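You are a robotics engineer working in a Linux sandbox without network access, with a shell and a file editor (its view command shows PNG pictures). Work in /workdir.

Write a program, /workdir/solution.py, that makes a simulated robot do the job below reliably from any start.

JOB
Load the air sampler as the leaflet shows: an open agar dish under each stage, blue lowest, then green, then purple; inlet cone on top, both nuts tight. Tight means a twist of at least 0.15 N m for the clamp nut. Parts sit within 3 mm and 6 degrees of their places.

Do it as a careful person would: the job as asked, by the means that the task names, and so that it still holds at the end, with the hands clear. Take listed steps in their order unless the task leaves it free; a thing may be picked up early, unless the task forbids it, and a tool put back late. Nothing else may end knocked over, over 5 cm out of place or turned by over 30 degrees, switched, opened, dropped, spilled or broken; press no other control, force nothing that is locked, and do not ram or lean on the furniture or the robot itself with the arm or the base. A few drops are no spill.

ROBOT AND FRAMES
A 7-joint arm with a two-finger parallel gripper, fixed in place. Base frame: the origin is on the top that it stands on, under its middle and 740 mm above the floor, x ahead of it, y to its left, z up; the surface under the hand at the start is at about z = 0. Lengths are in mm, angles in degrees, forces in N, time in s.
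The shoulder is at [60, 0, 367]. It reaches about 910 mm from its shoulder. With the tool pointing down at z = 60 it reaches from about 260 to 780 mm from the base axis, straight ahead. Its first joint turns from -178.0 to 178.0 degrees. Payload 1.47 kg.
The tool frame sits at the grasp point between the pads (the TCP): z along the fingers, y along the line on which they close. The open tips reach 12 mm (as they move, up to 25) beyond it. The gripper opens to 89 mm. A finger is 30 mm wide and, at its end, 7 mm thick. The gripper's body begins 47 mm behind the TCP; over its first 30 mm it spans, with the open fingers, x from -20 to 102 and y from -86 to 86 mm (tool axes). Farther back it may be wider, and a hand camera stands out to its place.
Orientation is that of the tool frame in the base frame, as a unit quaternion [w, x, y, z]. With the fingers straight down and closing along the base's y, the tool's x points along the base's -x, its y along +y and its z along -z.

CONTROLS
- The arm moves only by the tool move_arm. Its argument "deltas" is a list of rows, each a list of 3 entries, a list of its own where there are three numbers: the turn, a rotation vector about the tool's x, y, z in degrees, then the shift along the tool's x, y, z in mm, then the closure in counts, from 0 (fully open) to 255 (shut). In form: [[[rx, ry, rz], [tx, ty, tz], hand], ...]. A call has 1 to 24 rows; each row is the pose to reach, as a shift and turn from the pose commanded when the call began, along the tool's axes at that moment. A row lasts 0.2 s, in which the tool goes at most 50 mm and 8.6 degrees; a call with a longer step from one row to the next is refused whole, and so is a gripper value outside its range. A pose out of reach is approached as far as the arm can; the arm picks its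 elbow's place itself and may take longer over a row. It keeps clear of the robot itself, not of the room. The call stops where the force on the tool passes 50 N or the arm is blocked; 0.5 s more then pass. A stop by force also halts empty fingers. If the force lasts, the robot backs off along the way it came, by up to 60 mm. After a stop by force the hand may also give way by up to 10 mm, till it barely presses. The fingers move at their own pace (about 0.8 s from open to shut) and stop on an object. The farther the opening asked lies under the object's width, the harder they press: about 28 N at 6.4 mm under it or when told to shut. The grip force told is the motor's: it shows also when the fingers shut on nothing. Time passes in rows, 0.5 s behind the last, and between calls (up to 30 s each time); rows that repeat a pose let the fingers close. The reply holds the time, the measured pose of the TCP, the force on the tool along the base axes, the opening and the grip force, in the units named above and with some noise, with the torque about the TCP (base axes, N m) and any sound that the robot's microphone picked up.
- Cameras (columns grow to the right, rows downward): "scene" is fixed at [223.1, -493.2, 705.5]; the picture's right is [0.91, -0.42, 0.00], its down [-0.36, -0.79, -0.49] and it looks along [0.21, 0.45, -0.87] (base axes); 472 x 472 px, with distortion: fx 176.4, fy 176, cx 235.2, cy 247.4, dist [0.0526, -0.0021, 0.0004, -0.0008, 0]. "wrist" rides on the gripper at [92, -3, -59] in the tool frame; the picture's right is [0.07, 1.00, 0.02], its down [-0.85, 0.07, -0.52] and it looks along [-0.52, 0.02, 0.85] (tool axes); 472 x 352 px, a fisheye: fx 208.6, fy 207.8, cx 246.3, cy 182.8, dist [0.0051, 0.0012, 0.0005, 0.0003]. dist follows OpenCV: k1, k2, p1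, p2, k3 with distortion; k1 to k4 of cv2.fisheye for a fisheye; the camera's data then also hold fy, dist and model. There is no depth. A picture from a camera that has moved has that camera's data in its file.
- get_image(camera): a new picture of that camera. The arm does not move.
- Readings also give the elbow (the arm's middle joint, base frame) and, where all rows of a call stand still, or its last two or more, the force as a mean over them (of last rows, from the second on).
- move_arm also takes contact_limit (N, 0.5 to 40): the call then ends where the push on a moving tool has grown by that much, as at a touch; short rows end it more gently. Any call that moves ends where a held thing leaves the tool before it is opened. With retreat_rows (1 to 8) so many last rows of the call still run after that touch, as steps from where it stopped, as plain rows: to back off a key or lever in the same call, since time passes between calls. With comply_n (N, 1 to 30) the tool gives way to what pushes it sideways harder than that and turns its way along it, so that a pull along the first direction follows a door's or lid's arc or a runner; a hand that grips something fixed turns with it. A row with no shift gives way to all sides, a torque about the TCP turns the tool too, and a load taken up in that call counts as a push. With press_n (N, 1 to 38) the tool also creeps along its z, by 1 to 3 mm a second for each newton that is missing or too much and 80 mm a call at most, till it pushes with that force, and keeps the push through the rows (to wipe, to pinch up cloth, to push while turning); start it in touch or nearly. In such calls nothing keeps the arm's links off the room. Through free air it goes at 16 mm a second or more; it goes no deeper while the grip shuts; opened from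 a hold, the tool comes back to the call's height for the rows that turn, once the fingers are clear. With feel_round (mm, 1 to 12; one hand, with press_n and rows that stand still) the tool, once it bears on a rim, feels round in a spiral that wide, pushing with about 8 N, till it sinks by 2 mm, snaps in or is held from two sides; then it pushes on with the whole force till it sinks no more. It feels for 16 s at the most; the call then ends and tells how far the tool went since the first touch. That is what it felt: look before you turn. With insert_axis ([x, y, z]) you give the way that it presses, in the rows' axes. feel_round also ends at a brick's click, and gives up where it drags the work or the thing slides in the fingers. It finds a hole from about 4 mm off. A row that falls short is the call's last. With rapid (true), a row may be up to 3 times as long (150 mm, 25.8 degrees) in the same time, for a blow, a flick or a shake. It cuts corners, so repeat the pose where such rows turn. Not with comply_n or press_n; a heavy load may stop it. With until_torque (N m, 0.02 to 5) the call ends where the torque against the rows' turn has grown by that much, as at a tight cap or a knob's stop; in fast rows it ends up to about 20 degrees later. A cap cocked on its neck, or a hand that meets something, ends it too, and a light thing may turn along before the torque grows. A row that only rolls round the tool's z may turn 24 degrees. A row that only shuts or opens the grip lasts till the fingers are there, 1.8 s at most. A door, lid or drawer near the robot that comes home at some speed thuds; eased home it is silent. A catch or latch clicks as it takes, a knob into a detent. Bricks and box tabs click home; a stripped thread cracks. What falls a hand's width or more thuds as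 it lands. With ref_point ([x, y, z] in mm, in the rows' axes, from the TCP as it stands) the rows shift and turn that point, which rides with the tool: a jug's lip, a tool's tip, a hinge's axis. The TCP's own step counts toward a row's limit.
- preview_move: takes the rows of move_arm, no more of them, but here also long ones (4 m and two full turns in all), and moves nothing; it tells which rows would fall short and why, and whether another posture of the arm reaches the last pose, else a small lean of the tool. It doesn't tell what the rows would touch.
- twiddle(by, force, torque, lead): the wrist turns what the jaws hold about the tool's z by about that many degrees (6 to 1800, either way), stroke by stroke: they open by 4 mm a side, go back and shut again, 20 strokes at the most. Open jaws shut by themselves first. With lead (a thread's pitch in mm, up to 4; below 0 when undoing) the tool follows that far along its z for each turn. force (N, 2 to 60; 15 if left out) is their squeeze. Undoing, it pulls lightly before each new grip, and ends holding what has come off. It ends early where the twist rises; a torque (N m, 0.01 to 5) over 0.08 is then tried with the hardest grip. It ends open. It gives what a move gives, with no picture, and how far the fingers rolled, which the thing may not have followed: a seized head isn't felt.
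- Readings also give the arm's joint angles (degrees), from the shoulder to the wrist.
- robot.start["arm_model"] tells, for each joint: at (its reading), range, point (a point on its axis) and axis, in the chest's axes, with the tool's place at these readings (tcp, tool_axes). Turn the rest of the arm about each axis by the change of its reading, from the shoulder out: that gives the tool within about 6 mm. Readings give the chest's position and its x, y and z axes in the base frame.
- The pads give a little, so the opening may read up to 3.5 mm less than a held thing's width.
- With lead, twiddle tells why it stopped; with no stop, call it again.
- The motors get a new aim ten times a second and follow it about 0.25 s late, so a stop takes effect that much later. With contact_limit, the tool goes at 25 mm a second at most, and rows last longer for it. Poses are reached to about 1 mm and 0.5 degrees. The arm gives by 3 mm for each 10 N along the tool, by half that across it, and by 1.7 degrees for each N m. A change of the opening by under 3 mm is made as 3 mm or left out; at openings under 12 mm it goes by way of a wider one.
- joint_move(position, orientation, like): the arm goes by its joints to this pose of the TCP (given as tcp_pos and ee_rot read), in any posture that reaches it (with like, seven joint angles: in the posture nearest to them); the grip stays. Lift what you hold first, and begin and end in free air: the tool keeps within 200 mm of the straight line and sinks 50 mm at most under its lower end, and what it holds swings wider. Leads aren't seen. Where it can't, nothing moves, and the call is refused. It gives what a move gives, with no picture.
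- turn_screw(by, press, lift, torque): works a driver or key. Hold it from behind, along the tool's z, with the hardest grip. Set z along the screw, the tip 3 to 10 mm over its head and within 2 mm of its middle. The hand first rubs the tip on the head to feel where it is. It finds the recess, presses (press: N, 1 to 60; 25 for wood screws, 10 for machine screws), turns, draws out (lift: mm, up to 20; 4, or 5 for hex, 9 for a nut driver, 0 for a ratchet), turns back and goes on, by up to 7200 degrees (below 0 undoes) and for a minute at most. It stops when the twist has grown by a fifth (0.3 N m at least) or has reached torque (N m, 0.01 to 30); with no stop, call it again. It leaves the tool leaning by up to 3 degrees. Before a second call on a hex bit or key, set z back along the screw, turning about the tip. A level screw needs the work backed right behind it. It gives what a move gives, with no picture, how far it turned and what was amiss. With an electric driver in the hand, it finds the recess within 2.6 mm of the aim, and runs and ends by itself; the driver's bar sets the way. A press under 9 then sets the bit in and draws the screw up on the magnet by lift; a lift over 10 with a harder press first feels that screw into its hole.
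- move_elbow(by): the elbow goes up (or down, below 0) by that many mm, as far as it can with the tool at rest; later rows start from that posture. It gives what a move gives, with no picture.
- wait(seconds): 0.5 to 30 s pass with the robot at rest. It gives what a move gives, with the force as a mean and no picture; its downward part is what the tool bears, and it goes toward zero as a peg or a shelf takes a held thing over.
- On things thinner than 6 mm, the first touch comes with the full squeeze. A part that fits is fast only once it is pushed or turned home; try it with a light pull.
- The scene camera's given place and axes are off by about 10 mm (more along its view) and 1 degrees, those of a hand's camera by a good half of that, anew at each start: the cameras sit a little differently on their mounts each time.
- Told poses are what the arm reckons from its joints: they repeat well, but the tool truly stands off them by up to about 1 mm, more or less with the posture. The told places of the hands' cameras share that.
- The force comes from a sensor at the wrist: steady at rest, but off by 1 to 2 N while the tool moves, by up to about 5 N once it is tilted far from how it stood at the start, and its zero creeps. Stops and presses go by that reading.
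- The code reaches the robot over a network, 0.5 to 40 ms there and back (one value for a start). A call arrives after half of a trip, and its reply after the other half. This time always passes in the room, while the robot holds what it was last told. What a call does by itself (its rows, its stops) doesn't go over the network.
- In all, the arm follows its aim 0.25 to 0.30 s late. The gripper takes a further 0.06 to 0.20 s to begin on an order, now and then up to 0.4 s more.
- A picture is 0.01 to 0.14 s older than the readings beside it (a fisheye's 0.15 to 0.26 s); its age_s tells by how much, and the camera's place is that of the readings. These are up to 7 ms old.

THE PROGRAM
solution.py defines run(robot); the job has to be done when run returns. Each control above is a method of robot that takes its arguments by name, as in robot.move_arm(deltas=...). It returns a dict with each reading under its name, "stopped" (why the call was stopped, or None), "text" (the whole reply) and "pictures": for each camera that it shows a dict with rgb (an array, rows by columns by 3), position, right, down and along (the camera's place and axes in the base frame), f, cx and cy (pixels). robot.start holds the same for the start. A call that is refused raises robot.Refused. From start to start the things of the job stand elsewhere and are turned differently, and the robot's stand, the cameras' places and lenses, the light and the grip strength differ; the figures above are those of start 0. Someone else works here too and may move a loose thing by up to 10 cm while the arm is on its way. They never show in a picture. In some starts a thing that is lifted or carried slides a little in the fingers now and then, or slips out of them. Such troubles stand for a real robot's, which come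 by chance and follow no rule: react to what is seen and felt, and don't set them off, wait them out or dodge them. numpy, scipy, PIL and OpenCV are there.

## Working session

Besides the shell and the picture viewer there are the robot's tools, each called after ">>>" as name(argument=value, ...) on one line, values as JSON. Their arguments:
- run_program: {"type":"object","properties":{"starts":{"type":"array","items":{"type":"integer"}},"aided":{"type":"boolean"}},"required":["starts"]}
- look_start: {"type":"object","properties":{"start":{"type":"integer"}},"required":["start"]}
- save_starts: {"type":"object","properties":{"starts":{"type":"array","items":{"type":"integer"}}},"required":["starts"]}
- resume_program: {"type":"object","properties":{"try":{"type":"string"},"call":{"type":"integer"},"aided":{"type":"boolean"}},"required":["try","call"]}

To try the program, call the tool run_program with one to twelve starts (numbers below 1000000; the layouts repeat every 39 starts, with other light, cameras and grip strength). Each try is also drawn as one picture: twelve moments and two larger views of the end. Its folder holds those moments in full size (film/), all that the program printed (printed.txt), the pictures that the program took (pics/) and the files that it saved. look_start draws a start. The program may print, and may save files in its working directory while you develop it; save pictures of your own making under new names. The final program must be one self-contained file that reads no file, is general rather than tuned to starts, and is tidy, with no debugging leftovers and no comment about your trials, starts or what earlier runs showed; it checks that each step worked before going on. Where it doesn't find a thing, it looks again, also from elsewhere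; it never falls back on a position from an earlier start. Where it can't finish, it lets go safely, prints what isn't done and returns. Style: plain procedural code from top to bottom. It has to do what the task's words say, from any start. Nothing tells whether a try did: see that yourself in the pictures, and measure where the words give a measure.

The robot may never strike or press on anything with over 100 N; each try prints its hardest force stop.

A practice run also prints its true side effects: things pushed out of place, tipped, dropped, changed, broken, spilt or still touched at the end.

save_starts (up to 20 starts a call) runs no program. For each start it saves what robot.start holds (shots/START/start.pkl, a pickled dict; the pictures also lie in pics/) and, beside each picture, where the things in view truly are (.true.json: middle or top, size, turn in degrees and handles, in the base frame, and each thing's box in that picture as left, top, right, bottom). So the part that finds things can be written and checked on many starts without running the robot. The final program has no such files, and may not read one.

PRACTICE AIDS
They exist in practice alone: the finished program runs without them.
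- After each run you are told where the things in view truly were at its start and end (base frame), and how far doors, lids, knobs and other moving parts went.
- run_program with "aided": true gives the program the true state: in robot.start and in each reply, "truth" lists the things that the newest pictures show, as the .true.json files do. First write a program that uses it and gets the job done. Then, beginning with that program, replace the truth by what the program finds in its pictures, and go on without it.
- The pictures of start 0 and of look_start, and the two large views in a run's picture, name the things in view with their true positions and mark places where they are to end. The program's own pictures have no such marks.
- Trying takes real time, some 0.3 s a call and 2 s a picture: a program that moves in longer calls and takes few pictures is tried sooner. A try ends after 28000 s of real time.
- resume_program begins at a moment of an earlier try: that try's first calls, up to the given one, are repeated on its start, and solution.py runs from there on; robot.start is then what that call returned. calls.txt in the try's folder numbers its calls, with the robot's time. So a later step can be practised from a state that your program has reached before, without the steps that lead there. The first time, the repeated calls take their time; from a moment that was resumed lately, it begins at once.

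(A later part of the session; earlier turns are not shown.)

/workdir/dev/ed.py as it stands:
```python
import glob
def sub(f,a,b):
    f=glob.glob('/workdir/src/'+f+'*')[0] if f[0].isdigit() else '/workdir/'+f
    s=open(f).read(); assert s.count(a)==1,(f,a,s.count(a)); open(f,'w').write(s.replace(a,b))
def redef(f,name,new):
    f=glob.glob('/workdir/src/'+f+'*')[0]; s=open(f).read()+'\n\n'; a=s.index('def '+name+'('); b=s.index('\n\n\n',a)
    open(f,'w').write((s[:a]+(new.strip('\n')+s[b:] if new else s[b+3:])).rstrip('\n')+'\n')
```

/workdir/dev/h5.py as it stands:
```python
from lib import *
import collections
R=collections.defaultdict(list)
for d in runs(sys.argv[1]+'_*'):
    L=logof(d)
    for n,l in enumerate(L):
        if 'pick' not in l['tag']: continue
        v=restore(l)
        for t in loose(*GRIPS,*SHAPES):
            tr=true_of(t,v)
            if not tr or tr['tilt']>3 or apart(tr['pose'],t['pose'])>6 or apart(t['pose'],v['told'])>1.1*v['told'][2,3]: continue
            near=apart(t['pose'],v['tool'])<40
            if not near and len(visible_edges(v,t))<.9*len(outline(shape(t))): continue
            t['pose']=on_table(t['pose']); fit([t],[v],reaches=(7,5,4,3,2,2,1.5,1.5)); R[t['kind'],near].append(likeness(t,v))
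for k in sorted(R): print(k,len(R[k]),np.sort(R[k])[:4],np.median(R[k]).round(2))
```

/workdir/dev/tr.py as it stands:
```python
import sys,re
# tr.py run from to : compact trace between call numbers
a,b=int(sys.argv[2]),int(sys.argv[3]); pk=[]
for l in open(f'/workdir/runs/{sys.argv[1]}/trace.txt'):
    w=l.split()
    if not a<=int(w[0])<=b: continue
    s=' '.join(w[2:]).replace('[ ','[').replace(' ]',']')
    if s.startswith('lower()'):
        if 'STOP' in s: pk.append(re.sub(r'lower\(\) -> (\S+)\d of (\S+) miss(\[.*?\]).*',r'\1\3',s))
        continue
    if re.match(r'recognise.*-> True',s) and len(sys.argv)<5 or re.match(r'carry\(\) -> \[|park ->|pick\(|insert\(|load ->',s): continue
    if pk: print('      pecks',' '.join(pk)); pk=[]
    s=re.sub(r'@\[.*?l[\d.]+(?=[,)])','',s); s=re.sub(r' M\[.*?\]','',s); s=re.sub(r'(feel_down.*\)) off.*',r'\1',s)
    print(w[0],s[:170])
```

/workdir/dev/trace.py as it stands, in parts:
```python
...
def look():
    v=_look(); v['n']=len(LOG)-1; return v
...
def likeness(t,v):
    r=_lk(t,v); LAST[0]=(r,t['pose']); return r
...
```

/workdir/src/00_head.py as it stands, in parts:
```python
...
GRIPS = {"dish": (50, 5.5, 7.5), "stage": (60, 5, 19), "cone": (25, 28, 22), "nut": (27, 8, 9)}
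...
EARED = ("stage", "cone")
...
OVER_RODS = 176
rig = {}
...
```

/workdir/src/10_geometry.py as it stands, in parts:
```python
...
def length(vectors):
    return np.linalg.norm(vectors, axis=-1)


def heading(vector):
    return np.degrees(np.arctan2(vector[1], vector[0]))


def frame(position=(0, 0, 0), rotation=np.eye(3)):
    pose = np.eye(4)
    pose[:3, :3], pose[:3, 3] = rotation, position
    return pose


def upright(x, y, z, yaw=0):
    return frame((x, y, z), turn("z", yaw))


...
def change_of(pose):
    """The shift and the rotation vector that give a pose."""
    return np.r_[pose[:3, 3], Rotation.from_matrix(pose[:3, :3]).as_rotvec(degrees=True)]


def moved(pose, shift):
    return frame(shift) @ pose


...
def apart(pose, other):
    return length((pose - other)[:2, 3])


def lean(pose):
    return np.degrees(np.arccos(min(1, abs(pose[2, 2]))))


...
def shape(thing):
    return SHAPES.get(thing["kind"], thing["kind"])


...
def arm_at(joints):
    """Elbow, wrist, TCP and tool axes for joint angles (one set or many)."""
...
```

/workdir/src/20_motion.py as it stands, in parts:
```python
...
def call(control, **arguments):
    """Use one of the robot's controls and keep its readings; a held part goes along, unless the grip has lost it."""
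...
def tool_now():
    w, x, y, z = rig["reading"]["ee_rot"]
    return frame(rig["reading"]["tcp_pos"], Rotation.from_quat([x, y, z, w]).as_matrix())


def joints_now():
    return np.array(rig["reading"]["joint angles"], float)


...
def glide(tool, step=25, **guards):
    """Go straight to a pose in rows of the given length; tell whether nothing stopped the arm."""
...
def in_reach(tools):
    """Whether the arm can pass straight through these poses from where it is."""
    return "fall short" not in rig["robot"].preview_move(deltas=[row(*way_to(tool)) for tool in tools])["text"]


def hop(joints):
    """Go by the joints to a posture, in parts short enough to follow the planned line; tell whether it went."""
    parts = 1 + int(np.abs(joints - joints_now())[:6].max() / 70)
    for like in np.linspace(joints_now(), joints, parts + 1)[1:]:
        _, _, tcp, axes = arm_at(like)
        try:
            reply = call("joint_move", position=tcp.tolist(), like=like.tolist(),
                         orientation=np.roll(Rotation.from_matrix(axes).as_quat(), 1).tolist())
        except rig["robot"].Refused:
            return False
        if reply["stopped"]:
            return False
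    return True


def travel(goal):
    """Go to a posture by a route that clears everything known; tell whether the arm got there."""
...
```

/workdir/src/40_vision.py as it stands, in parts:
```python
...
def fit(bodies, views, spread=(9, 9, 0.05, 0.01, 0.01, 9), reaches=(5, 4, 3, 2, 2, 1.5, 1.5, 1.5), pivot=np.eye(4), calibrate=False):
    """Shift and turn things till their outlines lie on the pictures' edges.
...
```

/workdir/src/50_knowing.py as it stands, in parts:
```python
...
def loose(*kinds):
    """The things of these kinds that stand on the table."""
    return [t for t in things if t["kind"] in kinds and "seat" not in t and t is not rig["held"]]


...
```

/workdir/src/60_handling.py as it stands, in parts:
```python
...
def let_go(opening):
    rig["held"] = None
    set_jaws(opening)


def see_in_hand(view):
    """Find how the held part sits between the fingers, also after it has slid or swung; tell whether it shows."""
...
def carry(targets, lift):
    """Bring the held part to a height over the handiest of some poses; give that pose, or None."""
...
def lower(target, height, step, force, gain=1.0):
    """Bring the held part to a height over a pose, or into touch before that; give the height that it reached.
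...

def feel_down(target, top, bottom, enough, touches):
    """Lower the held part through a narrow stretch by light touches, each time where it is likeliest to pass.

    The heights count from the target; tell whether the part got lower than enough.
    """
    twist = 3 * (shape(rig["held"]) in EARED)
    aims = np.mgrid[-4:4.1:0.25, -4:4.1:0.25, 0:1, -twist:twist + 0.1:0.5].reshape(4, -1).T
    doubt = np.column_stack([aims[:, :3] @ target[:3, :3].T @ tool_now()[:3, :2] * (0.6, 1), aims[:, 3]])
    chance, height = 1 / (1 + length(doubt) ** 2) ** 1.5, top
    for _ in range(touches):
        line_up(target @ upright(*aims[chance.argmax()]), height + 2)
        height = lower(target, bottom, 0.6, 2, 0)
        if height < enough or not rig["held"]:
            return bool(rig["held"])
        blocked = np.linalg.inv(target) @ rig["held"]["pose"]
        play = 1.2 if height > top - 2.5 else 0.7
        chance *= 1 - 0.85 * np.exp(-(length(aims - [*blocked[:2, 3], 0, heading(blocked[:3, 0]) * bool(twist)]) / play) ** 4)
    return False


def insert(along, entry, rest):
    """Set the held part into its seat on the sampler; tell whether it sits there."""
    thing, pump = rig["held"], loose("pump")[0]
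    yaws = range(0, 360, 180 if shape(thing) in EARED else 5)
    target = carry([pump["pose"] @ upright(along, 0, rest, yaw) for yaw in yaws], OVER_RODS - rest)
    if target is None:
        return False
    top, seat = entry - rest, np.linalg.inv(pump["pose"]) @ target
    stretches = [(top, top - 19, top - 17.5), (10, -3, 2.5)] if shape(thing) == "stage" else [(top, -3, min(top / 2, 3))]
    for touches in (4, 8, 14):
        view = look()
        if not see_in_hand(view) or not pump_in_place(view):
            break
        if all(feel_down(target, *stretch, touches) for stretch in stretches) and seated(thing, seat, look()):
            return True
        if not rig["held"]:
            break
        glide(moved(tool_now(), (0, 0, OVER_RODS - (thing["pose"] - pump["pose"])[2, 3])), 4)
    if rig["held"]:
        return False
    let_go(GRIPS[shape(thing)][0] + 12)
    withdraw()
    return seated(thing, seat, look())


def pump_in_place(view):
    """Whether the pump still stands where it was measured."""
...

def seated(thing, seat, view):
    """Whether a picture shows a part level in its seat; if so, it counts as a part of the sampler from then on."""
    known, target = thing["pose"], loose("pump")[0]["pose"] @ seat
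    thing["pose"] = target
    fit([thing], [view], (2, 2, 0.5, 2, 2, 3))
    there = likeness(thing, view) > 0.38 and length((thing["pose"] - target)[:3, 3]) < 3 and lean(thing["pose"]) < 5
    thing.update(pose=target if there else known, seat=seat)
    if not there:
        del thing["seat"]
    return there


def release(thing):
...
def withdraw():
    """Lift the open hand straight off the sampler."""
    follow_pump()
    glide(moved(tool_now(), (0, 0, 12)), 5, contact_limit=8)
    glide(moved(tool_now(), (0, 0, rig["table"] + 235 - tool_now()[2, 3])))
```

>>> resume_program(try="015_start7", call=115, aided=true)

```text
start 7: the program ran to its end; ended at 233 s after 35 calls; force stops 0; side effects: sampler fine is still touched; picture: runs/016_start7/film.png
truly, at the start (base frame, mm): blood agar dish middle [517.0, 469.0, -2.0], turned 139.0 degrees; fine sieve stage middle [227.0, -179.0, 3.0], turned -166.0 degrees; blood agar dish middle [284.0, 609.0, -2.0], turned 15.0 degrees; medium sieve stage middle [384.0, 27.0, 3.0], turned 60.0 degrees; blood agar dish middle [302.0, 453.0, -2.0], turned -43.0 degrees; coarse sieve stage middle [201.0, 138.0, 3.0], turned -116.0 degrees; inlet cone middle [434.0, -191.0, 16.0], turned -79.0 degrees; clamp nut middle [470.0, 331.0, 0.0], turned 138.0 degrees; clamp nut middle [204.0, 475.0, 0.0], turned -26.0 degrees; leaflet middle [650.0, 158.0, 124.0], turned -91.0 degrees; sampler pump middle [376.0, 275.0, 69.0], turned -79.0 degrees
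truly, at the end (base frame, mm): blood agar dish middle [517.0, 469.0, -2.0], turned 139.0 degrees; fine sieve stage middle [376.0, 275.0, 65.0], turned -78.0 degrees; blood agar dish middle [284.0, 609.0, -2.0], turned 15.0 degrees; medium sieve stage middle [384.0, 27.0, 3.0], turned 60.0 degrees; coarse sieve stage middle [201.0, 138.0, 3.0], turned -116.0 degrees; inlet cone middle [434.0, -191.0, 16.0], turned -79.0 degrees; clamp nut middle [470.0, 331.0, 0.0], turned 138.0 degrees; clamp nut middle [204.0, 475.0, 0.0], turned -26.0 degrees; sampler pump middle [376.0, 275.0, 69.0], turned -79.0 degrees; leaflet middle [650.0, 158.0, 124.0], turned -91.0 degrees
 [ 0.4  0.2 47.9] [-0.2  0.2  0. ] F [0.7, -0.7, -1.3] M [-0.04, -0.02, -0.02] 
-x t182.6 [ 0.4  0.1 47.7] [-0.1  0.3  0. ] F [0.4, -0.2, -0.9] M [-0.02, 0.01, 0.0] 
-x t183.6 [ 0.9 -1.1 47.2] [-0.1  0.3  0. ] F [-0.1, 0.0, -1.0] M [-0.02, -0.03, 0.01] 
-x t184.6 [ 0.7 -1.1 48. ] [-0.1  0.3  0. ] F [0.0, 0.1, -1.0] M [-0.04, 0.0, 0.0] 
-x t185.5 [ 0.5 -1.8 47.6] [-0.1  0.3  0. ] F [-0.4, 2.8, -1.4] M [-0.05, -0.05, -0.02] 
+x t186.5 [ 0.6 -1.8 47.3] [-0.1  0.3  0. ] F [-0.1, 1.2, -0.9] M [-0.04, -0.04, -0.01] 
+x t187.4 [ 0.5 -1.8 47.2] [-0.1  0.3  0. ] F [0.0, 0.8, -1.1] M [-0.06, -0.04, -0.01] 
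+x t188.4 [ 0.5 -0.2 48.3] [-0.1  0.3  0. ] F [-0.1, 0.4, -1.0] M [-0.06, -0.03, 0.0] 
+x t189.4 [ 0.3 -0.  47.9] [-0.2  0.2  0. ] F [0.8, -1.0, -0.6] M [-0.12, -0.05, 0.02] 
+x t190.3 [ 0.3 -0.  47.9] [-0.2  0.2  0. ] F [1.4, -1.6, -0.8] M [-0.08, -0.05, 0.0] 
comply still t191.7 [ 0.3 -0.  47.9] [-0.2  0.2  0. ] F [1.5, -1.7, -0.7] M [-0.08, -0.05, -0.01] 
up t193.3 [ 0.1 -0.5 67. ] [-0.4  0.2 -0.1] F [2.2, -2.3, -2.2] M [-0.1, 0.01, 0.0] 
+x t194.2 [ 0.1 -0.4 67.1] [-0.3  0.3 -0.1] F [2.3, -4.4, -1.8] M [-0.12, 0.0, 0.04] 
comply down t197.2 [ 0.7  0.6 18.9] [-0.3  0.1 -0.2] F [2.6, -4.7, 0.3] M [-0.1, -0.03, -0.04] 
comply down touch t198.3 [ 0.6  0.8 16.4] [-0.2  0.2 -0.2] F [1.2, -1.4, -1.5] M [-0.07, -0.01, -0.05] stopped in row 3: the force on the tool changed by as much as was aske
  true [('fine s', [376.0, 276.0, 82.0], 1), ('blood ', [375.0, 276.0, 56.0], 0), ('sample', [376.0, 275.0, 69.0], 0)]
up t202.3 [ 0.2  0.7 60.8] [-0.2  0.2  0. ] F [0.0, 0.1, -1.5] M [-0.03, 0.0, 0.0] 
+x t203.3 [ 0.8  0.7 59.7] [-0.4  0.3 -0.2] F [0.1, -2.4, -1.1] M [-0.13, -0.01, -0.02] 
press+comply t208.6 [ 0.3  0.6 28.8] [0.8 0.4 0.3] F [0.8, -0.6, -0.9] M [-0.02, 0.0, -0.02] 
press t214.0 [0.6 0.7 0.5] [0.6 0.3 0.2] F [0.8, -3.1, 0.4] M [-0.08, -0.04, -0.06] 
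  true [('fine s', [376.0, 276.0, 66.0], 2), ('blood ', [375.0, 276.0, 56.0], 0), ('sample', [376.0, 275.0, 69.0], 0)]
feel t232.2 [ 0.7 -0.7 -2.4] [1.4 0.8 3.7] F [3.7, 2.6, 0.3] M [-0.1, 0.09, -0.15] 
7.5
joint angles: [37.9, 21.2, 2.6, 139.6, 1.9, 18.8, -66.1]
elbow: [181.0, 96.9, 621.2]
joints allow a turn about the tool's z of: [290.0, -160.0]
the tool went since the first touch: [0.4, -1.8, -2.8]
chest position: [0.1, 0.2, 366.9]
chest axes: [[1.0, 0.0, 0.0], [0.0, 1.0, 0.0], [0.0, 0.0, 1.0]]
  true [('fine s', [376.0, 275.0, 65.0], 0), ('blood ', [376.0, 276.0, 56.0], 0), ('sample', [376.0, 275.0, 69.0], 0)]
```

```bash
cd /workdir && head -11 runs/016_start7/printed.txt | cut -c1-150
```

```text
start t173.3 [ 0.1 -0.1 68.1] [-0.1  0.3 -0.1] F [0.1, -0.1, -0.9] M [0.02, 0.01, 0.01] 
  true [('fine s', [376.0, 276.0, 134.0], 0), ('blood ', [375.0, 276.0, 56.0], 0), ('sample', [376.0, 275.0, 69.0], 0)]
down20 t175.9 [ 0.5 -0.1 47.7] [-0.2  0.3 -0.1] F [-0.1, 0.4, -0.9] M [-0.07, -0.02, 0.01] 
+x t176.8 [ 0.4  0.2 47.8] [-0.2  0.2 -0.1] F [1.4, -1.6, -0.2] M [-0.05, -0.04, 0.0] 
+x t177.8 [ 0.7  0.3 47.3] [-0.3  0.3  0. ] F [1.0, -2.9, -0.3] M [-0.08, -0.02, 0.01] 
+x t178.8 [ 0.7  0.3 47.3] [-0.3  0.3  0. ] F [1.8, -4.4, -1.1] M [-0.05, -0.04, 0.04] 
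-x t179.7 [ 0.7  0.3 47.3] [-0.3  0.3  0. ] F [1.8, -4.3, -1.1] M [-0.06, -0.03, 0.04] 
-x t180.7 [ 0.6  0.3 47.5] [-0.2  0.2  0. ] F [2.1, -2.0, -1.7] M [-0.06, -0.04, -0.01] 
-x t181.7 [ 0.4  0.2 47.9] [-0.2  0.2  0. ] F [0.7, -0.7, -1.3] M [-0.04, -0.02, -0.02] 
-x t182.6 [ 0.4  0.1 47.7] [-0.1  0.3  0. ] F [0.4, -0.2, -0.9] M [-0.02, 0.01, 0.0] 
-x t183.6 [ 0.9 -1.1 47.2] [-0.1  0.3  0. ] F [-0.1, 0.0, -1.0] M [-0.02, -0.03, 0.01] 
```

```bash
cd /workdir/dev && grep -n "load(purple\|park(" ../runs/015_start6/trace.txt ../runs/015_start10/trace.txt | sed 's/  */ /g' | cut -c1-80;  python3 tr.py 015_start6 225 455 | grep -v "pump_in\|pick ->\|grip(.*True\|seated.*True\|insert -> True" | cut -c1-200; echo;  python3 tr.py 015_start10 120 160 | cut -c1-200;  python3 tr.py 015_start10 290 425 | grep -v "pump_in\|pick ->\|grip(" | cut -c1-200
```

```text
../runs/015_start6/trace.txt:120: 222 307.3 load(purple, 0, 149, 110)
../runs/015_start6/trace.txt:235: 346 466.7 park()
../runs/015_start6/trace.txt:302: 470 643.9 park()
../runs/015_start10/trace.txt:93: 193 262.8 park()
../runs/015_start10/trace.txt:143: 270 372.8 load(purple, 0, 149, 110)
../runs/015_start10/trace.txt:274: 410 555.2 park()
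238 see_in_hand(view47) -> True [-0.4 0.3 26.4] swing[0.1 0.2] like0.76 ERR[-0.1 -0.2 0.] yaw0.4 tilt0
243 see_in_hand(view48) -> True [-0.3 0.8 26.2] swing[0.2 0.2] like0.74 ERR[-1. -0.5 0.7] yaw-0.4 tilt0
      pecks 24.1[-0.1 0.2] 23.6[-0.1 -0.7] 22.8[-0.3 0.3] 24.5[0.3 -0.4]
256 feel_down() -> False (39, 20, 21.5, 4)
259 see_in_hand(view49) -> True [-0.1 0.5 26.7] swing[-5.3 0.1] like0.75 ERR[0.2 -1.5 6.3] yaw0.3 tilt6
      pecks 39.9[0.4 0.] 40.3[-1. 0.9] 40.2[0.8 -1.1] 40.1[-0.4 -0.2] 40.1[2.1 -0.9] 38.3[-0.6 0.3] 39.6[-0.2 -1.2] 38.1[0.3 1.4]
284 feel_down() -> False (39, 20, 21.5, 8)
287 see_in_hand(view50) -> True [0.4 0.6 26.9] swing[-9.2 0.2] like0.77 ERR[-0.5 -0.4 4.4] yaw0.4 tilt4
291 feel_down() -> True (39, 20, 21.5, 14)
      pecks 11.3[-0. -0.] 2.7[-1.4 0.7] 4.5[-0.8 0.3] 4.8[-0.4 -0.1] 7.0[-0.3 -0.2] 9.1[-0.2 -0.1] 11.1[-0.2 -0.1] 13.2[-0.2 -0.2] 14.5[-0.3 -0.2] 16.3[-0.2 -0.1] 18.1[-0.2 -0.3] 20.1[-0.1 -0.4] 22.2[
345 feel_down() -> False (10, -3, 2.5, 14)
346 insert -> False
346 park()
351 see_in_hand(view51) -> True [1.4 0.5 28.] swing[-9.9 0.1] like0.76 ERR[-0.2 -0.6 1.5] yaw-0.5 tilt1
      pecks 0.4[0. 0.1]
368 measure_pump() -> True pump@[371.2 58.4 -1.8] y140.4 l0.0 ERR[0.2 -0.6 0.2] yaw0.4 tilt0 mount[-7.34, 5.01, -1.76, 0.02, 0.22, -0.24] table-1.8
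382 ! move_arm stopped in row 5: the held thing left the tool; the commanded pose is now the measured one [526.9, -56.2, 89.4] op 52.4 g 0.0
384 grip(purple) -> False op76.4 F[-0.1, 0.1, -0.7] g0.1
403 see_in_hand(view61) -> True [-0.4 0.3 26.3] swing[0.6 -0.3] like0.74 ERR[-0.5 -0.5 1.] yaw-0.1 tilt1
408 see_in_hand(view62) -> True [-0.6 0.4 26.4] swing[0.5 -0.2] like0.74 ERR[-0.9 -0.7 0.3] yaw-0.4 tilt0
412 feel_down() -> True (39, 20, 21.5, 4)
      pecks -0.1[0.1 0.1]
414 feel_down() -> True (10, -3, 2.5, 4)
421 load(cone, 0, 156, 134)
436 see_in_hand(view67) -> True [-0.2 0.3 53.] swing[0. -0.1] like0.84 ERR[-0.4 -0.2 -0.1] yaw0.2 tilt0
441 see_in_hand(view68) -> True [-0.6 -0.1 53.1] swing[0.1 0.1] like0.79 ERR[-0.2 0.1 0.2] yaw0.2 tilt0
      pecks -0.1[0.3 -0.3]
445 feel_down() -> True (22, -3, 3, 4)
452 load(nut, 50, 156, 150)
453 travel([-9.6 1.4 12.1 166.4 9.5 46.9 4.]) -> False

123 seated(blue, [0. 0. 62.] y0.0 l0.0, view26) -> True off[0.7 -0.6 -0.6 -0.2 0.3 -0.2] like0.80 ERR[-1. -0.1 -0.6] yaw0.1 tilt0
123 load(dish, 0, 86, 82)
136 ! move_arm stopped in row 5: the held thing left the tool; the commanded pose is now the measured one [471.4, 503.5, 99.1] op 44.8 g 0.0
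138 grip(dish) -> False op65.9 F[0.0, -0.2, -0.2] g0.1
138 pick -> None
148 grip(dish) -> False op65.9 F[0.0, 0.0, 0.1] g0.1
148 pick -> None
291 see_in_hand(view56) -> True [-0.8 0.1 26.3] swing[0.2 0.] like0.71 ERR[-0.5 0.4 0.5] yaw0.2 tilt0
297 feel_down() -> True (39, 20, 21.5, 4)
      pecks 9.2[0.2 0.4] 10.5[-0.2 -0.2] 12.6[-0.2 -0.3] 14.7[-0.1 1.1]
310 feel_down() -> False (10, -3, 2.5, 4)
313 see_in_hand(view57) -> True [-0.9 0.3 26.3] swing[0.5 -0.1] like0.72 ERR[-1. 0.5 0.6] yaw0.5 tilt0
319 feel_down() -> True (39, 20, 21.5, 8)
      pecks 9.5[-0. 0.7] 9.4[-0.2 -0.2] 11.3[-0.1 -0.3] 12.6[-0.3 -0.5] 14.3[-0.2 -0.6] 15.3[-0.2 -0.5] 17.4[-0.2 -0.6] 19.0[-0.2 1.1]
347 feel_down() -> False (10, -3, 2.5, 8)
350 see_in_hand(view58) -> True [-0.7 0.1 26.7] swing[0.3 -0.1] like0.72 ERR[-0. 0.4 -0.1] yaw0.5 tilt0
355 feel_down() -> True (39, 20, 21.5, 14)
      pecks 9.1[0.5 0.4] 8.9[0.3 -0.4] 9.6[-0.2 1.] 9.9[-0.3 -0.8] 11.6[-0.3 -0.9] 12.8[-0.1 0.5] 14.7[-0.2 -1.] 16.6[0.5 0.4] 18.4[-0.2 1.] 19.9[-0.2 -0.9] 22.5[-0.1 -1.3] 24.4[0.1 0.8] 25.0[0.1 0.8]
409 feel_down() -> False (10, -3, 2.5, 14)
410 insert -> False
410 park()
415 see_in_hand(view59) -> True [-0.7 0.2 26.9] swing[0.8 -0.1] like0.67 ERR[-0.8 -0.3 0.4] yaw0.1 tilt1
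```

```bash
cd /workdir/dev && python3 tr.py 015_start15 50 800 | grep -v "REFUSED\|pump_in\|grip(.*True\|seated.*True\|insert -> True\|feel_down\|pecks" | cut -c1-150 | awk '/travel/{n++; if(n%6!=1) next} {print}' | head -50
```

```text
53 measure_pump() -> True pump@[352.1 2. -9.9] y91.5 l0.0 ERR[-1.9 0. -0.9] yaw-0.5 tilt0 mount[-2.8, 1.4, -7.01, 0.54, 0.22, -0.08] table-9.9
53 survey -> True
53 load(dish, 0, 62, 58)
64 travel([-3.1 -11.3 59.3 175.8 44.5 13.8 -8.]) -> False
124 travel([-3.1 -11.3 59.3 175.8 44.5 13.8 -48.]) -> False
134 find_again(dish)
138 find_again -> None
138 pick -> None
151 pick -> way cost34 lean0 direct=True
153 see_in_hand(view18) -> True [-0.2 -0.3 27.5] swing[-1. 0.4] like0.89 ERR[-0.7 -0.9 -0.5] yaw-0.0 tilt1
158 see_in_hand(view19) -> True [-0.4 -0.1 26.8] swing[0.1 0.3] like0.75 ERR[-0.9 0.8 0.3] yaw-0.0 tilt1
169 load(blue, 0, 149, 62)
183 pick -> way cost214 lean35 direct=False
185 see_in_hand(view24) -> True [7.4 -0.2 28.8] swing[-32.5 0.1] like0.76 ERR[-0.9 1.3 1.2] yaw-0.1 tilt0
185 park()
189 see_in_hand(view25) -> True [7.7 -0. 28.7] swing[-32.5 0.1] like0.74 ERR[-0.7 1.5 0.8] yaw0.1 tilt0
206 pick -> way cost40 lean0 direct=True
208 see_in_hand(view28) -> True [-0. -0. 26.4] swing[0.4 0.1] like0.76 ERR[-0.7 1.1 -0.8] yaw0.1 tilt0
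213 see_in_hand(view29) -> True [-0.4 0.3 26.4] swing[0.3 0.1] like0.75 ERR[-1.6 0.3 -0.] yaw-0.6 tilt0
235 load(dish, 0, 86, 82)
250 pick -> way cost117 lean0 direct=True
252 see_in_hand(view34) -> True [0.8 0. 28.1] swing[-0.8 -0.1] like0.86 ERR[-1.4 -0.7 -0.1] yaw0.0 tilt0
277 travel([0.7 -21.5 -0.8 162.5 0.8 39.3 68.]) -> False
277 carry() -> None
277 insert -> False
277 park()
302 carry() -> None
307 travel([-49.1 3.8 0. 164.5 -1. 12.5 -18.]) -> False
327 carry() -> None
337 travel([24.5 13.6 1.3 148.9 -0.1 18.3 16.]) -> False
352 carry() -> None
367 travel([36.1 18.4 1.6 140.7 -0.2 21.6 28.]) -> False
377 carry() -> None
397 travel([55. 3.8 0.7 164.6 -2.2 12.4 -32.]) -> False
402 carry() -> None
427 travel([81.2 6.3 -1.2 160.8 -2. 13.5 -48.]) -> False
427 carry() -> None
445 measure_pump() -> True pump@[352.2 2.1 -9.4] y91.4 l0.0 ERR[-1.8 0.1 -0.4] yaw-0.6 tilt0 mount[-2.61, 1.23, -7.06, 0.45, 0.19, -0.06] table-9.4
499 pick -> way cost121 lean0 direct=True
501 see_in_hand(view41) -> True [1.2 0. 26.9] swing[-1. 0.1] like0.87 ERR[-0.1 0.4 0.9] yaw0.0 tilt1
511 travel([-0.4 -21.2 1.2 162.4 -0.7 39.4 -50.]) -> False
526 carry() -> None
526 insert -> False
526 park()
541 travel([67.8 6.5 0.1 160.6 -2.1 13.8 -20.]) -> False
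551 carry() -> None
571 travel([-48.4 4. -0.9 164.6 -3.2 12.2 -36.]) -> False
576 carry() -> None
601 travel([27. 13.7 -0.9 149. -1.9 18. -42.]) -> False
601 carry() -> None
```

```bash
cd /workdir/dev && python3 tr.py 015_start10 139 158 r | cut -c1-200; for s in 11 14 16; do n=$(grep -m1 "grip(.*False" ../runs/015_start$s/trace.txt | awk '{print $1}'); echo start $s; python3 tr.py 015_start$s $((n-7)) $n r; done; echo 6; python3 tr.py 015_start6 385 395 r; echo 12;  python3 tr.py 015_start12 257 270 r;  python3 tr.py 015_start7 1955 2010 | cut -c1-200
```

```text
142 recognise(dish, view29) -> True [338.8 631.7 -3.6] y-0.0 l0.0 like0.88 ERR[-0.2 -0.3 -0.6] yaw0.0 tilt0
147 recognise(dish, view30) -> True [400.3 627.5 -3.6] y0.0 l0.0 like0.85 ERR[-0.7 -0.5 -0.6] yaw0.0 tilt0
148 grip(dish) -> False op65.9 F[0.0, 0.0, 0.1] g0.1
148 pick -> None
152 recognise(dish, view31) -> True [399.7 627.9 -3.6] y0.0 l0.0 like0.62 ERR[-1.3 -0.1 -0.6] yaw0.0 tilt0
152 recognise(dish, view31) -> True [469.5 504.3 -3.6] y0.5 l0.0 like0.86 ERR[-0.5 0.3 -0.6] yaw-0.0 tilt0
157 recognise(dish, view32) -> True [469.5 503.8 -3.6] y0.5 l0.0 like0.85 ERR[-0.5 -0.2 -0.6] yaw-0.0 tilt0
start 11
156 recognise(nut, view31) -> True [512.9 169.3 -4.1] y0.5 l0.0 like0.72 ERR[-1.1 0.3 -0.1] yaw-0.0 tilt0
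156 recognise(dish, view31) -> True [501.4 32.5 -4.1] y0.0 l0.0 like0.85 ERR[-0.6 -0.5 -0.1] yaw-0.0 tilt0
161 recognise(dish, view32) -> True [483.7 -63.4 -4.1] y-0.0 l0.0 like0.75 ERR[-2.3 -0.4 -0.1] yaw-0.0 tilt0
162 grip(dish) -> False op66.0 F[-0.2, 0.3, 0.1] g0.0
162 pick -> None
start 14
251 recognise(purple, view49) -> True [183.6 -277.6 -6.6] y160.6 l0.0 like0.77 ERR[-0.4 -0.6 0.4] yaw0.6 tilt0
256 recognise(purple, view50) -> True [238.9 -354.8 -6.6] y163.7 l0.0 like0.81 ERR[-0.1 0.2 0.4] yaw-0.3 tilt0
257 grip(purple) -> False op75.5 F[-0.2, -0.3, -1.0] g0.0
257 pick -> None
start 16
58 recognise(dish, view15) -> True [404.3 203.7 -1.8] y0.0 l0.0 like0.76 ERR[-0.7 -0.3 -0.8] yaw0.0 tilt0
63 recognise(dish, view16) -> True [371.6 151.4 -1.8] y0.0 l0.0 like0.82 ERR[-0.4 -0.6 -0.8] yaw0.0 tilt0
64 grip(dish) -> False op66.0 F[0.1, 0.0, -0.1] g0.1
64 pick -> None
6
388 recognise(cone, view58) -> True [585.4 -223.9 -1.7] y73.3 l0.0 like0.70 ERR[-0.6 0.1 0.3] yaw0.3 tilt0
388 recognise(purple, view58) -> True [528. -52.2 -1.8] y25.7 l0.0 like0.80 ERR[0. -0.2 0.2] yaw-0.3 tilt0
388 pick -> None
392 recognise(purple, view59) -> True [528.2 -52. -1.8] y25.8 l0.0 like0.79 ERR[0.2 -0. 0.2] yaw-0.2 tilt0
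12
258 grip(purple) -> False op76.5 F[0.1, -0.3, -0.2] g0.1
258 pick -> None
262 recognise(purple, view49) -> True [302.3 -321. -3.7] y135.9 l0.0 like0.80 ERR[-0.7 -0. 0.3] yaw-0.1 tilt0
262 pick -> None
266 recognise(purple, view50) -> True [302.3 -321.2 -3.7] y135.9 l0.0 like0.77 ERR[-0.7 -0.2 0.3] yaw-0.1 tilt0
      pecks 5.4[0.2 0.5] 4.6[0.4 -1.1] 5.5[0. 0.8] 5.3[-0.9 -0.1]
1968 feel_down() -> False (6, -3, 3.0, 4)
1971 see_in_hand(view164) -> True [-1.3 0.3 33.7] swing[-0.6 0.1] like0.60 ERR[0.6 -2. -1.6] yaw0.0 tilt2
1971 pump_in_place(view164) -> True off[0.53, -0.2, 0.29] like0.72 ERR[0.3 0.9 -0.6] yaw0.2 tilt0
      pecks 5.3[0.4 0.2] 2.1[0.9 -1.7]
1978 feel_down() -> True (6, -3, 3.0, 8)
1980 seated(nut, [-50. 0. 150.] y-60.0 l0.0, view165) -> False off[0.2 0.3 0. 0.5 -0.7 -0.] like0.10 ERR[1.5 -1.6 -1.5] yaw0.0 tilt1
1983 see_in_hand(view166) -> True [-1.3 0.2 33.2] swing[-0.3 0.2] like0.64 ERR[0.5 -2. -0.8] yaw0.0 tilt1
1983 pump_in_place(view166) -> True off[0.53, 0.06, 0.36] like0.73 ERR[0. 0.8 -0.6] yaw0.3 tilt0
      pecks 5.6[0. -1.] 5.9[0.1 1.] 5.6[-0.7 0.4] 5.7[0.6 0.2] 5.6[-0.5 1.6] -0.6[0.9 -1.9]
1998 feel_down() -> True (6, -3, 3.0, 14)
2000 seated(nut, [-50. 0. 150.] y-60.0 l0.0, view167) -> True off[-0.4 -0.8 -0.1 0.9 0.2 0.] like0.57 ERR[-0.3 0.2 -0.6] yaw0.0 tilt0
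2000 insert -> True
2001 ! twiddle fingers rolled: 1130.0 | strokes: 7 [383.6, 227.2, 169.1] op 40.4 g 0.0
2002 ! twiddle fingers rolled: 850.0 | strokes: 6 [383.3, 227.9, 166.8] op 40.4 g 0.0
2002 screw(5.50) -> ['5.50', '0']
2006 seated(nut, [-50. 0. 144.5] y-60.0 l0.0, view168) -> True off[-0.7 0.6 0.1 0.6 -0.1 0.] like0.66 ERR[-0.3 0.2 -1.1] yaw0.0 tilt0
2006 tighten(nut)
```

```bash
cd /workdir/dev && python3 - <<'E'
from ed import *
redef('20','hop','''
def hop(joints):
    """Go to a posture along the joints' straight line, by the joints or else by the tool's path; tell whether it went."""
    parts = 1 + int(np.abs(joints - joints_now())[:6].max() / 70)
    line = np.linspace(joints_now(), joints, parts + 1)
    for before, like in zip(line, line[1:]):
        tools = [frame(*arm_at(between)[2:]) for between in np.linspace(before, like, 2 + int(np.abs(like - before).max() / 20))[1:]]
        try:
            went = not call("joint_move", position=tools[-1][:3, 3].tolist(), like=like.tolist(),
                            orientation=np.roll(Rotation.from_matrix(tools[-1][:3, :3]).as_quat(), 1).tolist())["stopped"]
        except rig["robot"].Refused:
            went = in_reach(tools) and all(glide(tool) for tool in tools)
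        if not went:
            return False
    return True
''')
redef('60','line_up','''
def side_force():
    """What pushes the tool sideways, beyond what the sensor read in free air."""
    return np.subtract(rig["reading"]["wrist_force"], rig["idle force"]) * (1, 1, 0)


def line_up(target, height):
    """Bring the held part to a height over a pose, as nearly onto its line as it will go without bearing on a rod."""
    if (tool_now() @ rig["in hand"] - target)[2, 3] > height + 9:
        lower(target, height + 5, 5, 5)
    for above in (0.6, 0.3, 0):
        lower(target, height + above, 1.5, 8, 0.8)
        if apart(tool_now() @ rig["in hand"], target) < 0.5 or length(side_force()) > 1.2:
            break
    for _ in range(3):
        push = length(side_force())
        if push > 1.2:
            glide(moved(tool_now(), side_force() / push * min(0.9 + 0.4 * push, 2.5)), 1.5)
''')
redef('60','feel_down','''
def feel_down(target, top, bottom, enough, touches):
    """Lower the held part through a narrow stretch by light touches, each time where it is likeliest to pass.

    The heights count from the target; tell whether the part got lower than enough.
    """
    twist = 3 * (shape(rig["held"]) in EARED)
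    aims = np.mgrid[-4:4.1:0.25, -4:4.1:0.25, 0:1, -twist:twist + 0.1:0.5].reshape(4, -1).T
    doubt = np.column_stack([aims[:, :3] @ target[:3, :3].T @ tool_now()[:3, :2] * (0.6, 1), aims[:, 3]])
    chance, height = 1 / (1 + length(doubt) ** 2) ** 1.5, top
    for touch in range(touches):
        aim = aims[chance.argmax()]
        line_up(target @ upright(*aim), height + 2)
        height = lower(target, bottom, 0.6, min(2 + 0.25 * touch, 3), 0)
        if height < enough or not rig["held"]:
            return bool(rig["held"])
        blocked = change_of(np.linalg.inv(target) @ rig["held"]["pose"])[[0, 1, 2, 5]] * (1, 1, 0, bool(twist))
        entered = height < top - 2.5
        chance *= 1 - 0.8 * np.exp(-(length(aims - blocked) / (0.7 if entered else 1.2)) ** 4)
        chance *= 1 - 0.5 * np.exp(-length(aims - aim) ** 4)
        if entered:
            chance *= 0.1 + np.exp(-(length(aims - blocked) / 2) ** 4)
    return False


def feel_home(target, top, touches):
    """Lower the held part from over a pose into it; a stage has to pass both the rods' shoulders and the dish's rim."""
    thing = rig["held"]
    if shape(thing) != "stage":
        return feel_down(target, top, -3, min(top / 2, 3), touches)
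    if not feel_down(target, top, top - 19, top - 17.5, touches):
        return False
    on_rods = upright(*thing["pose"][:2, 3], target[2, 3], heading(thing["pose"][:3, 0]))
    return feel_down(on_rods, 10, -3, 4, 2 * touches)
''')
redef('60','insert','''
def insert(along, entry, rest):
    """Set the held part into its seat on the sampler; tell whether it sits there."""
    thing, pump = rig["held"], loose("pump")[0]
    yaws = range(0, 360, 180 if shape(thing) in EARED else 5)
    target = carry([pump["pose"] @ upright(along, 0, rest, yaw) for yaw in yaws], OVER_RODS - rest)
    if target is None:
        return False
    seat = np.linalg.inv(pump["pose"]) @ target
    for touches in (5, 8, 12):
        view = look()
        rig["idle force"] = rig["reading"]["wrist_force"]
        if not see_in_hand(view) or not pump_in_place(view):
            break
        if feel_home(target, entry - rest, touches) and seated(thing, seat, look()):
            return True
        if not rig["held"]:
            break
        glide(moved(tool_now(), (0, 0, OVER_RODS - (thing["pose"] - pump["pose"])[2, 3])), 4)
    if rig["held"]:
        return False
    let_go(GRIPS[shape(thing)][0] + 12)
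    withdraw()
    return seated(thing, seat, look())
''')
redef('60','seated','''
def seated(thing, seat, view):
    """Whether a picture shows a part level in its seat; if so, it counts as a part of the sampler from then on."""
    known, target, held = thing["pose"], loose("pump")[0]["pose"] @ seat, thing is rig["held"]
    thing["pose"] = known if held else target
    fit([thing], [view], (2, 2, 0.5, 2, 2, 3), (7, 5, 4, 3, 2, 2, 1.5, 1.5))
    there = likeness(thing, view) > 0.38 and length((thing["pose"] - target)[:3, 3]) < 3 + 2 * held and lean(thing["pose"]) < 5
    thing.update(pose=target if there else known, seat=seat)
    if not there:
        del thing["seat"]
    return there
''')
E
cd .. && dev/build.sh dev/truth.py dev/trace.py && python3 -c "import solution"
```

```text
(no output)
```

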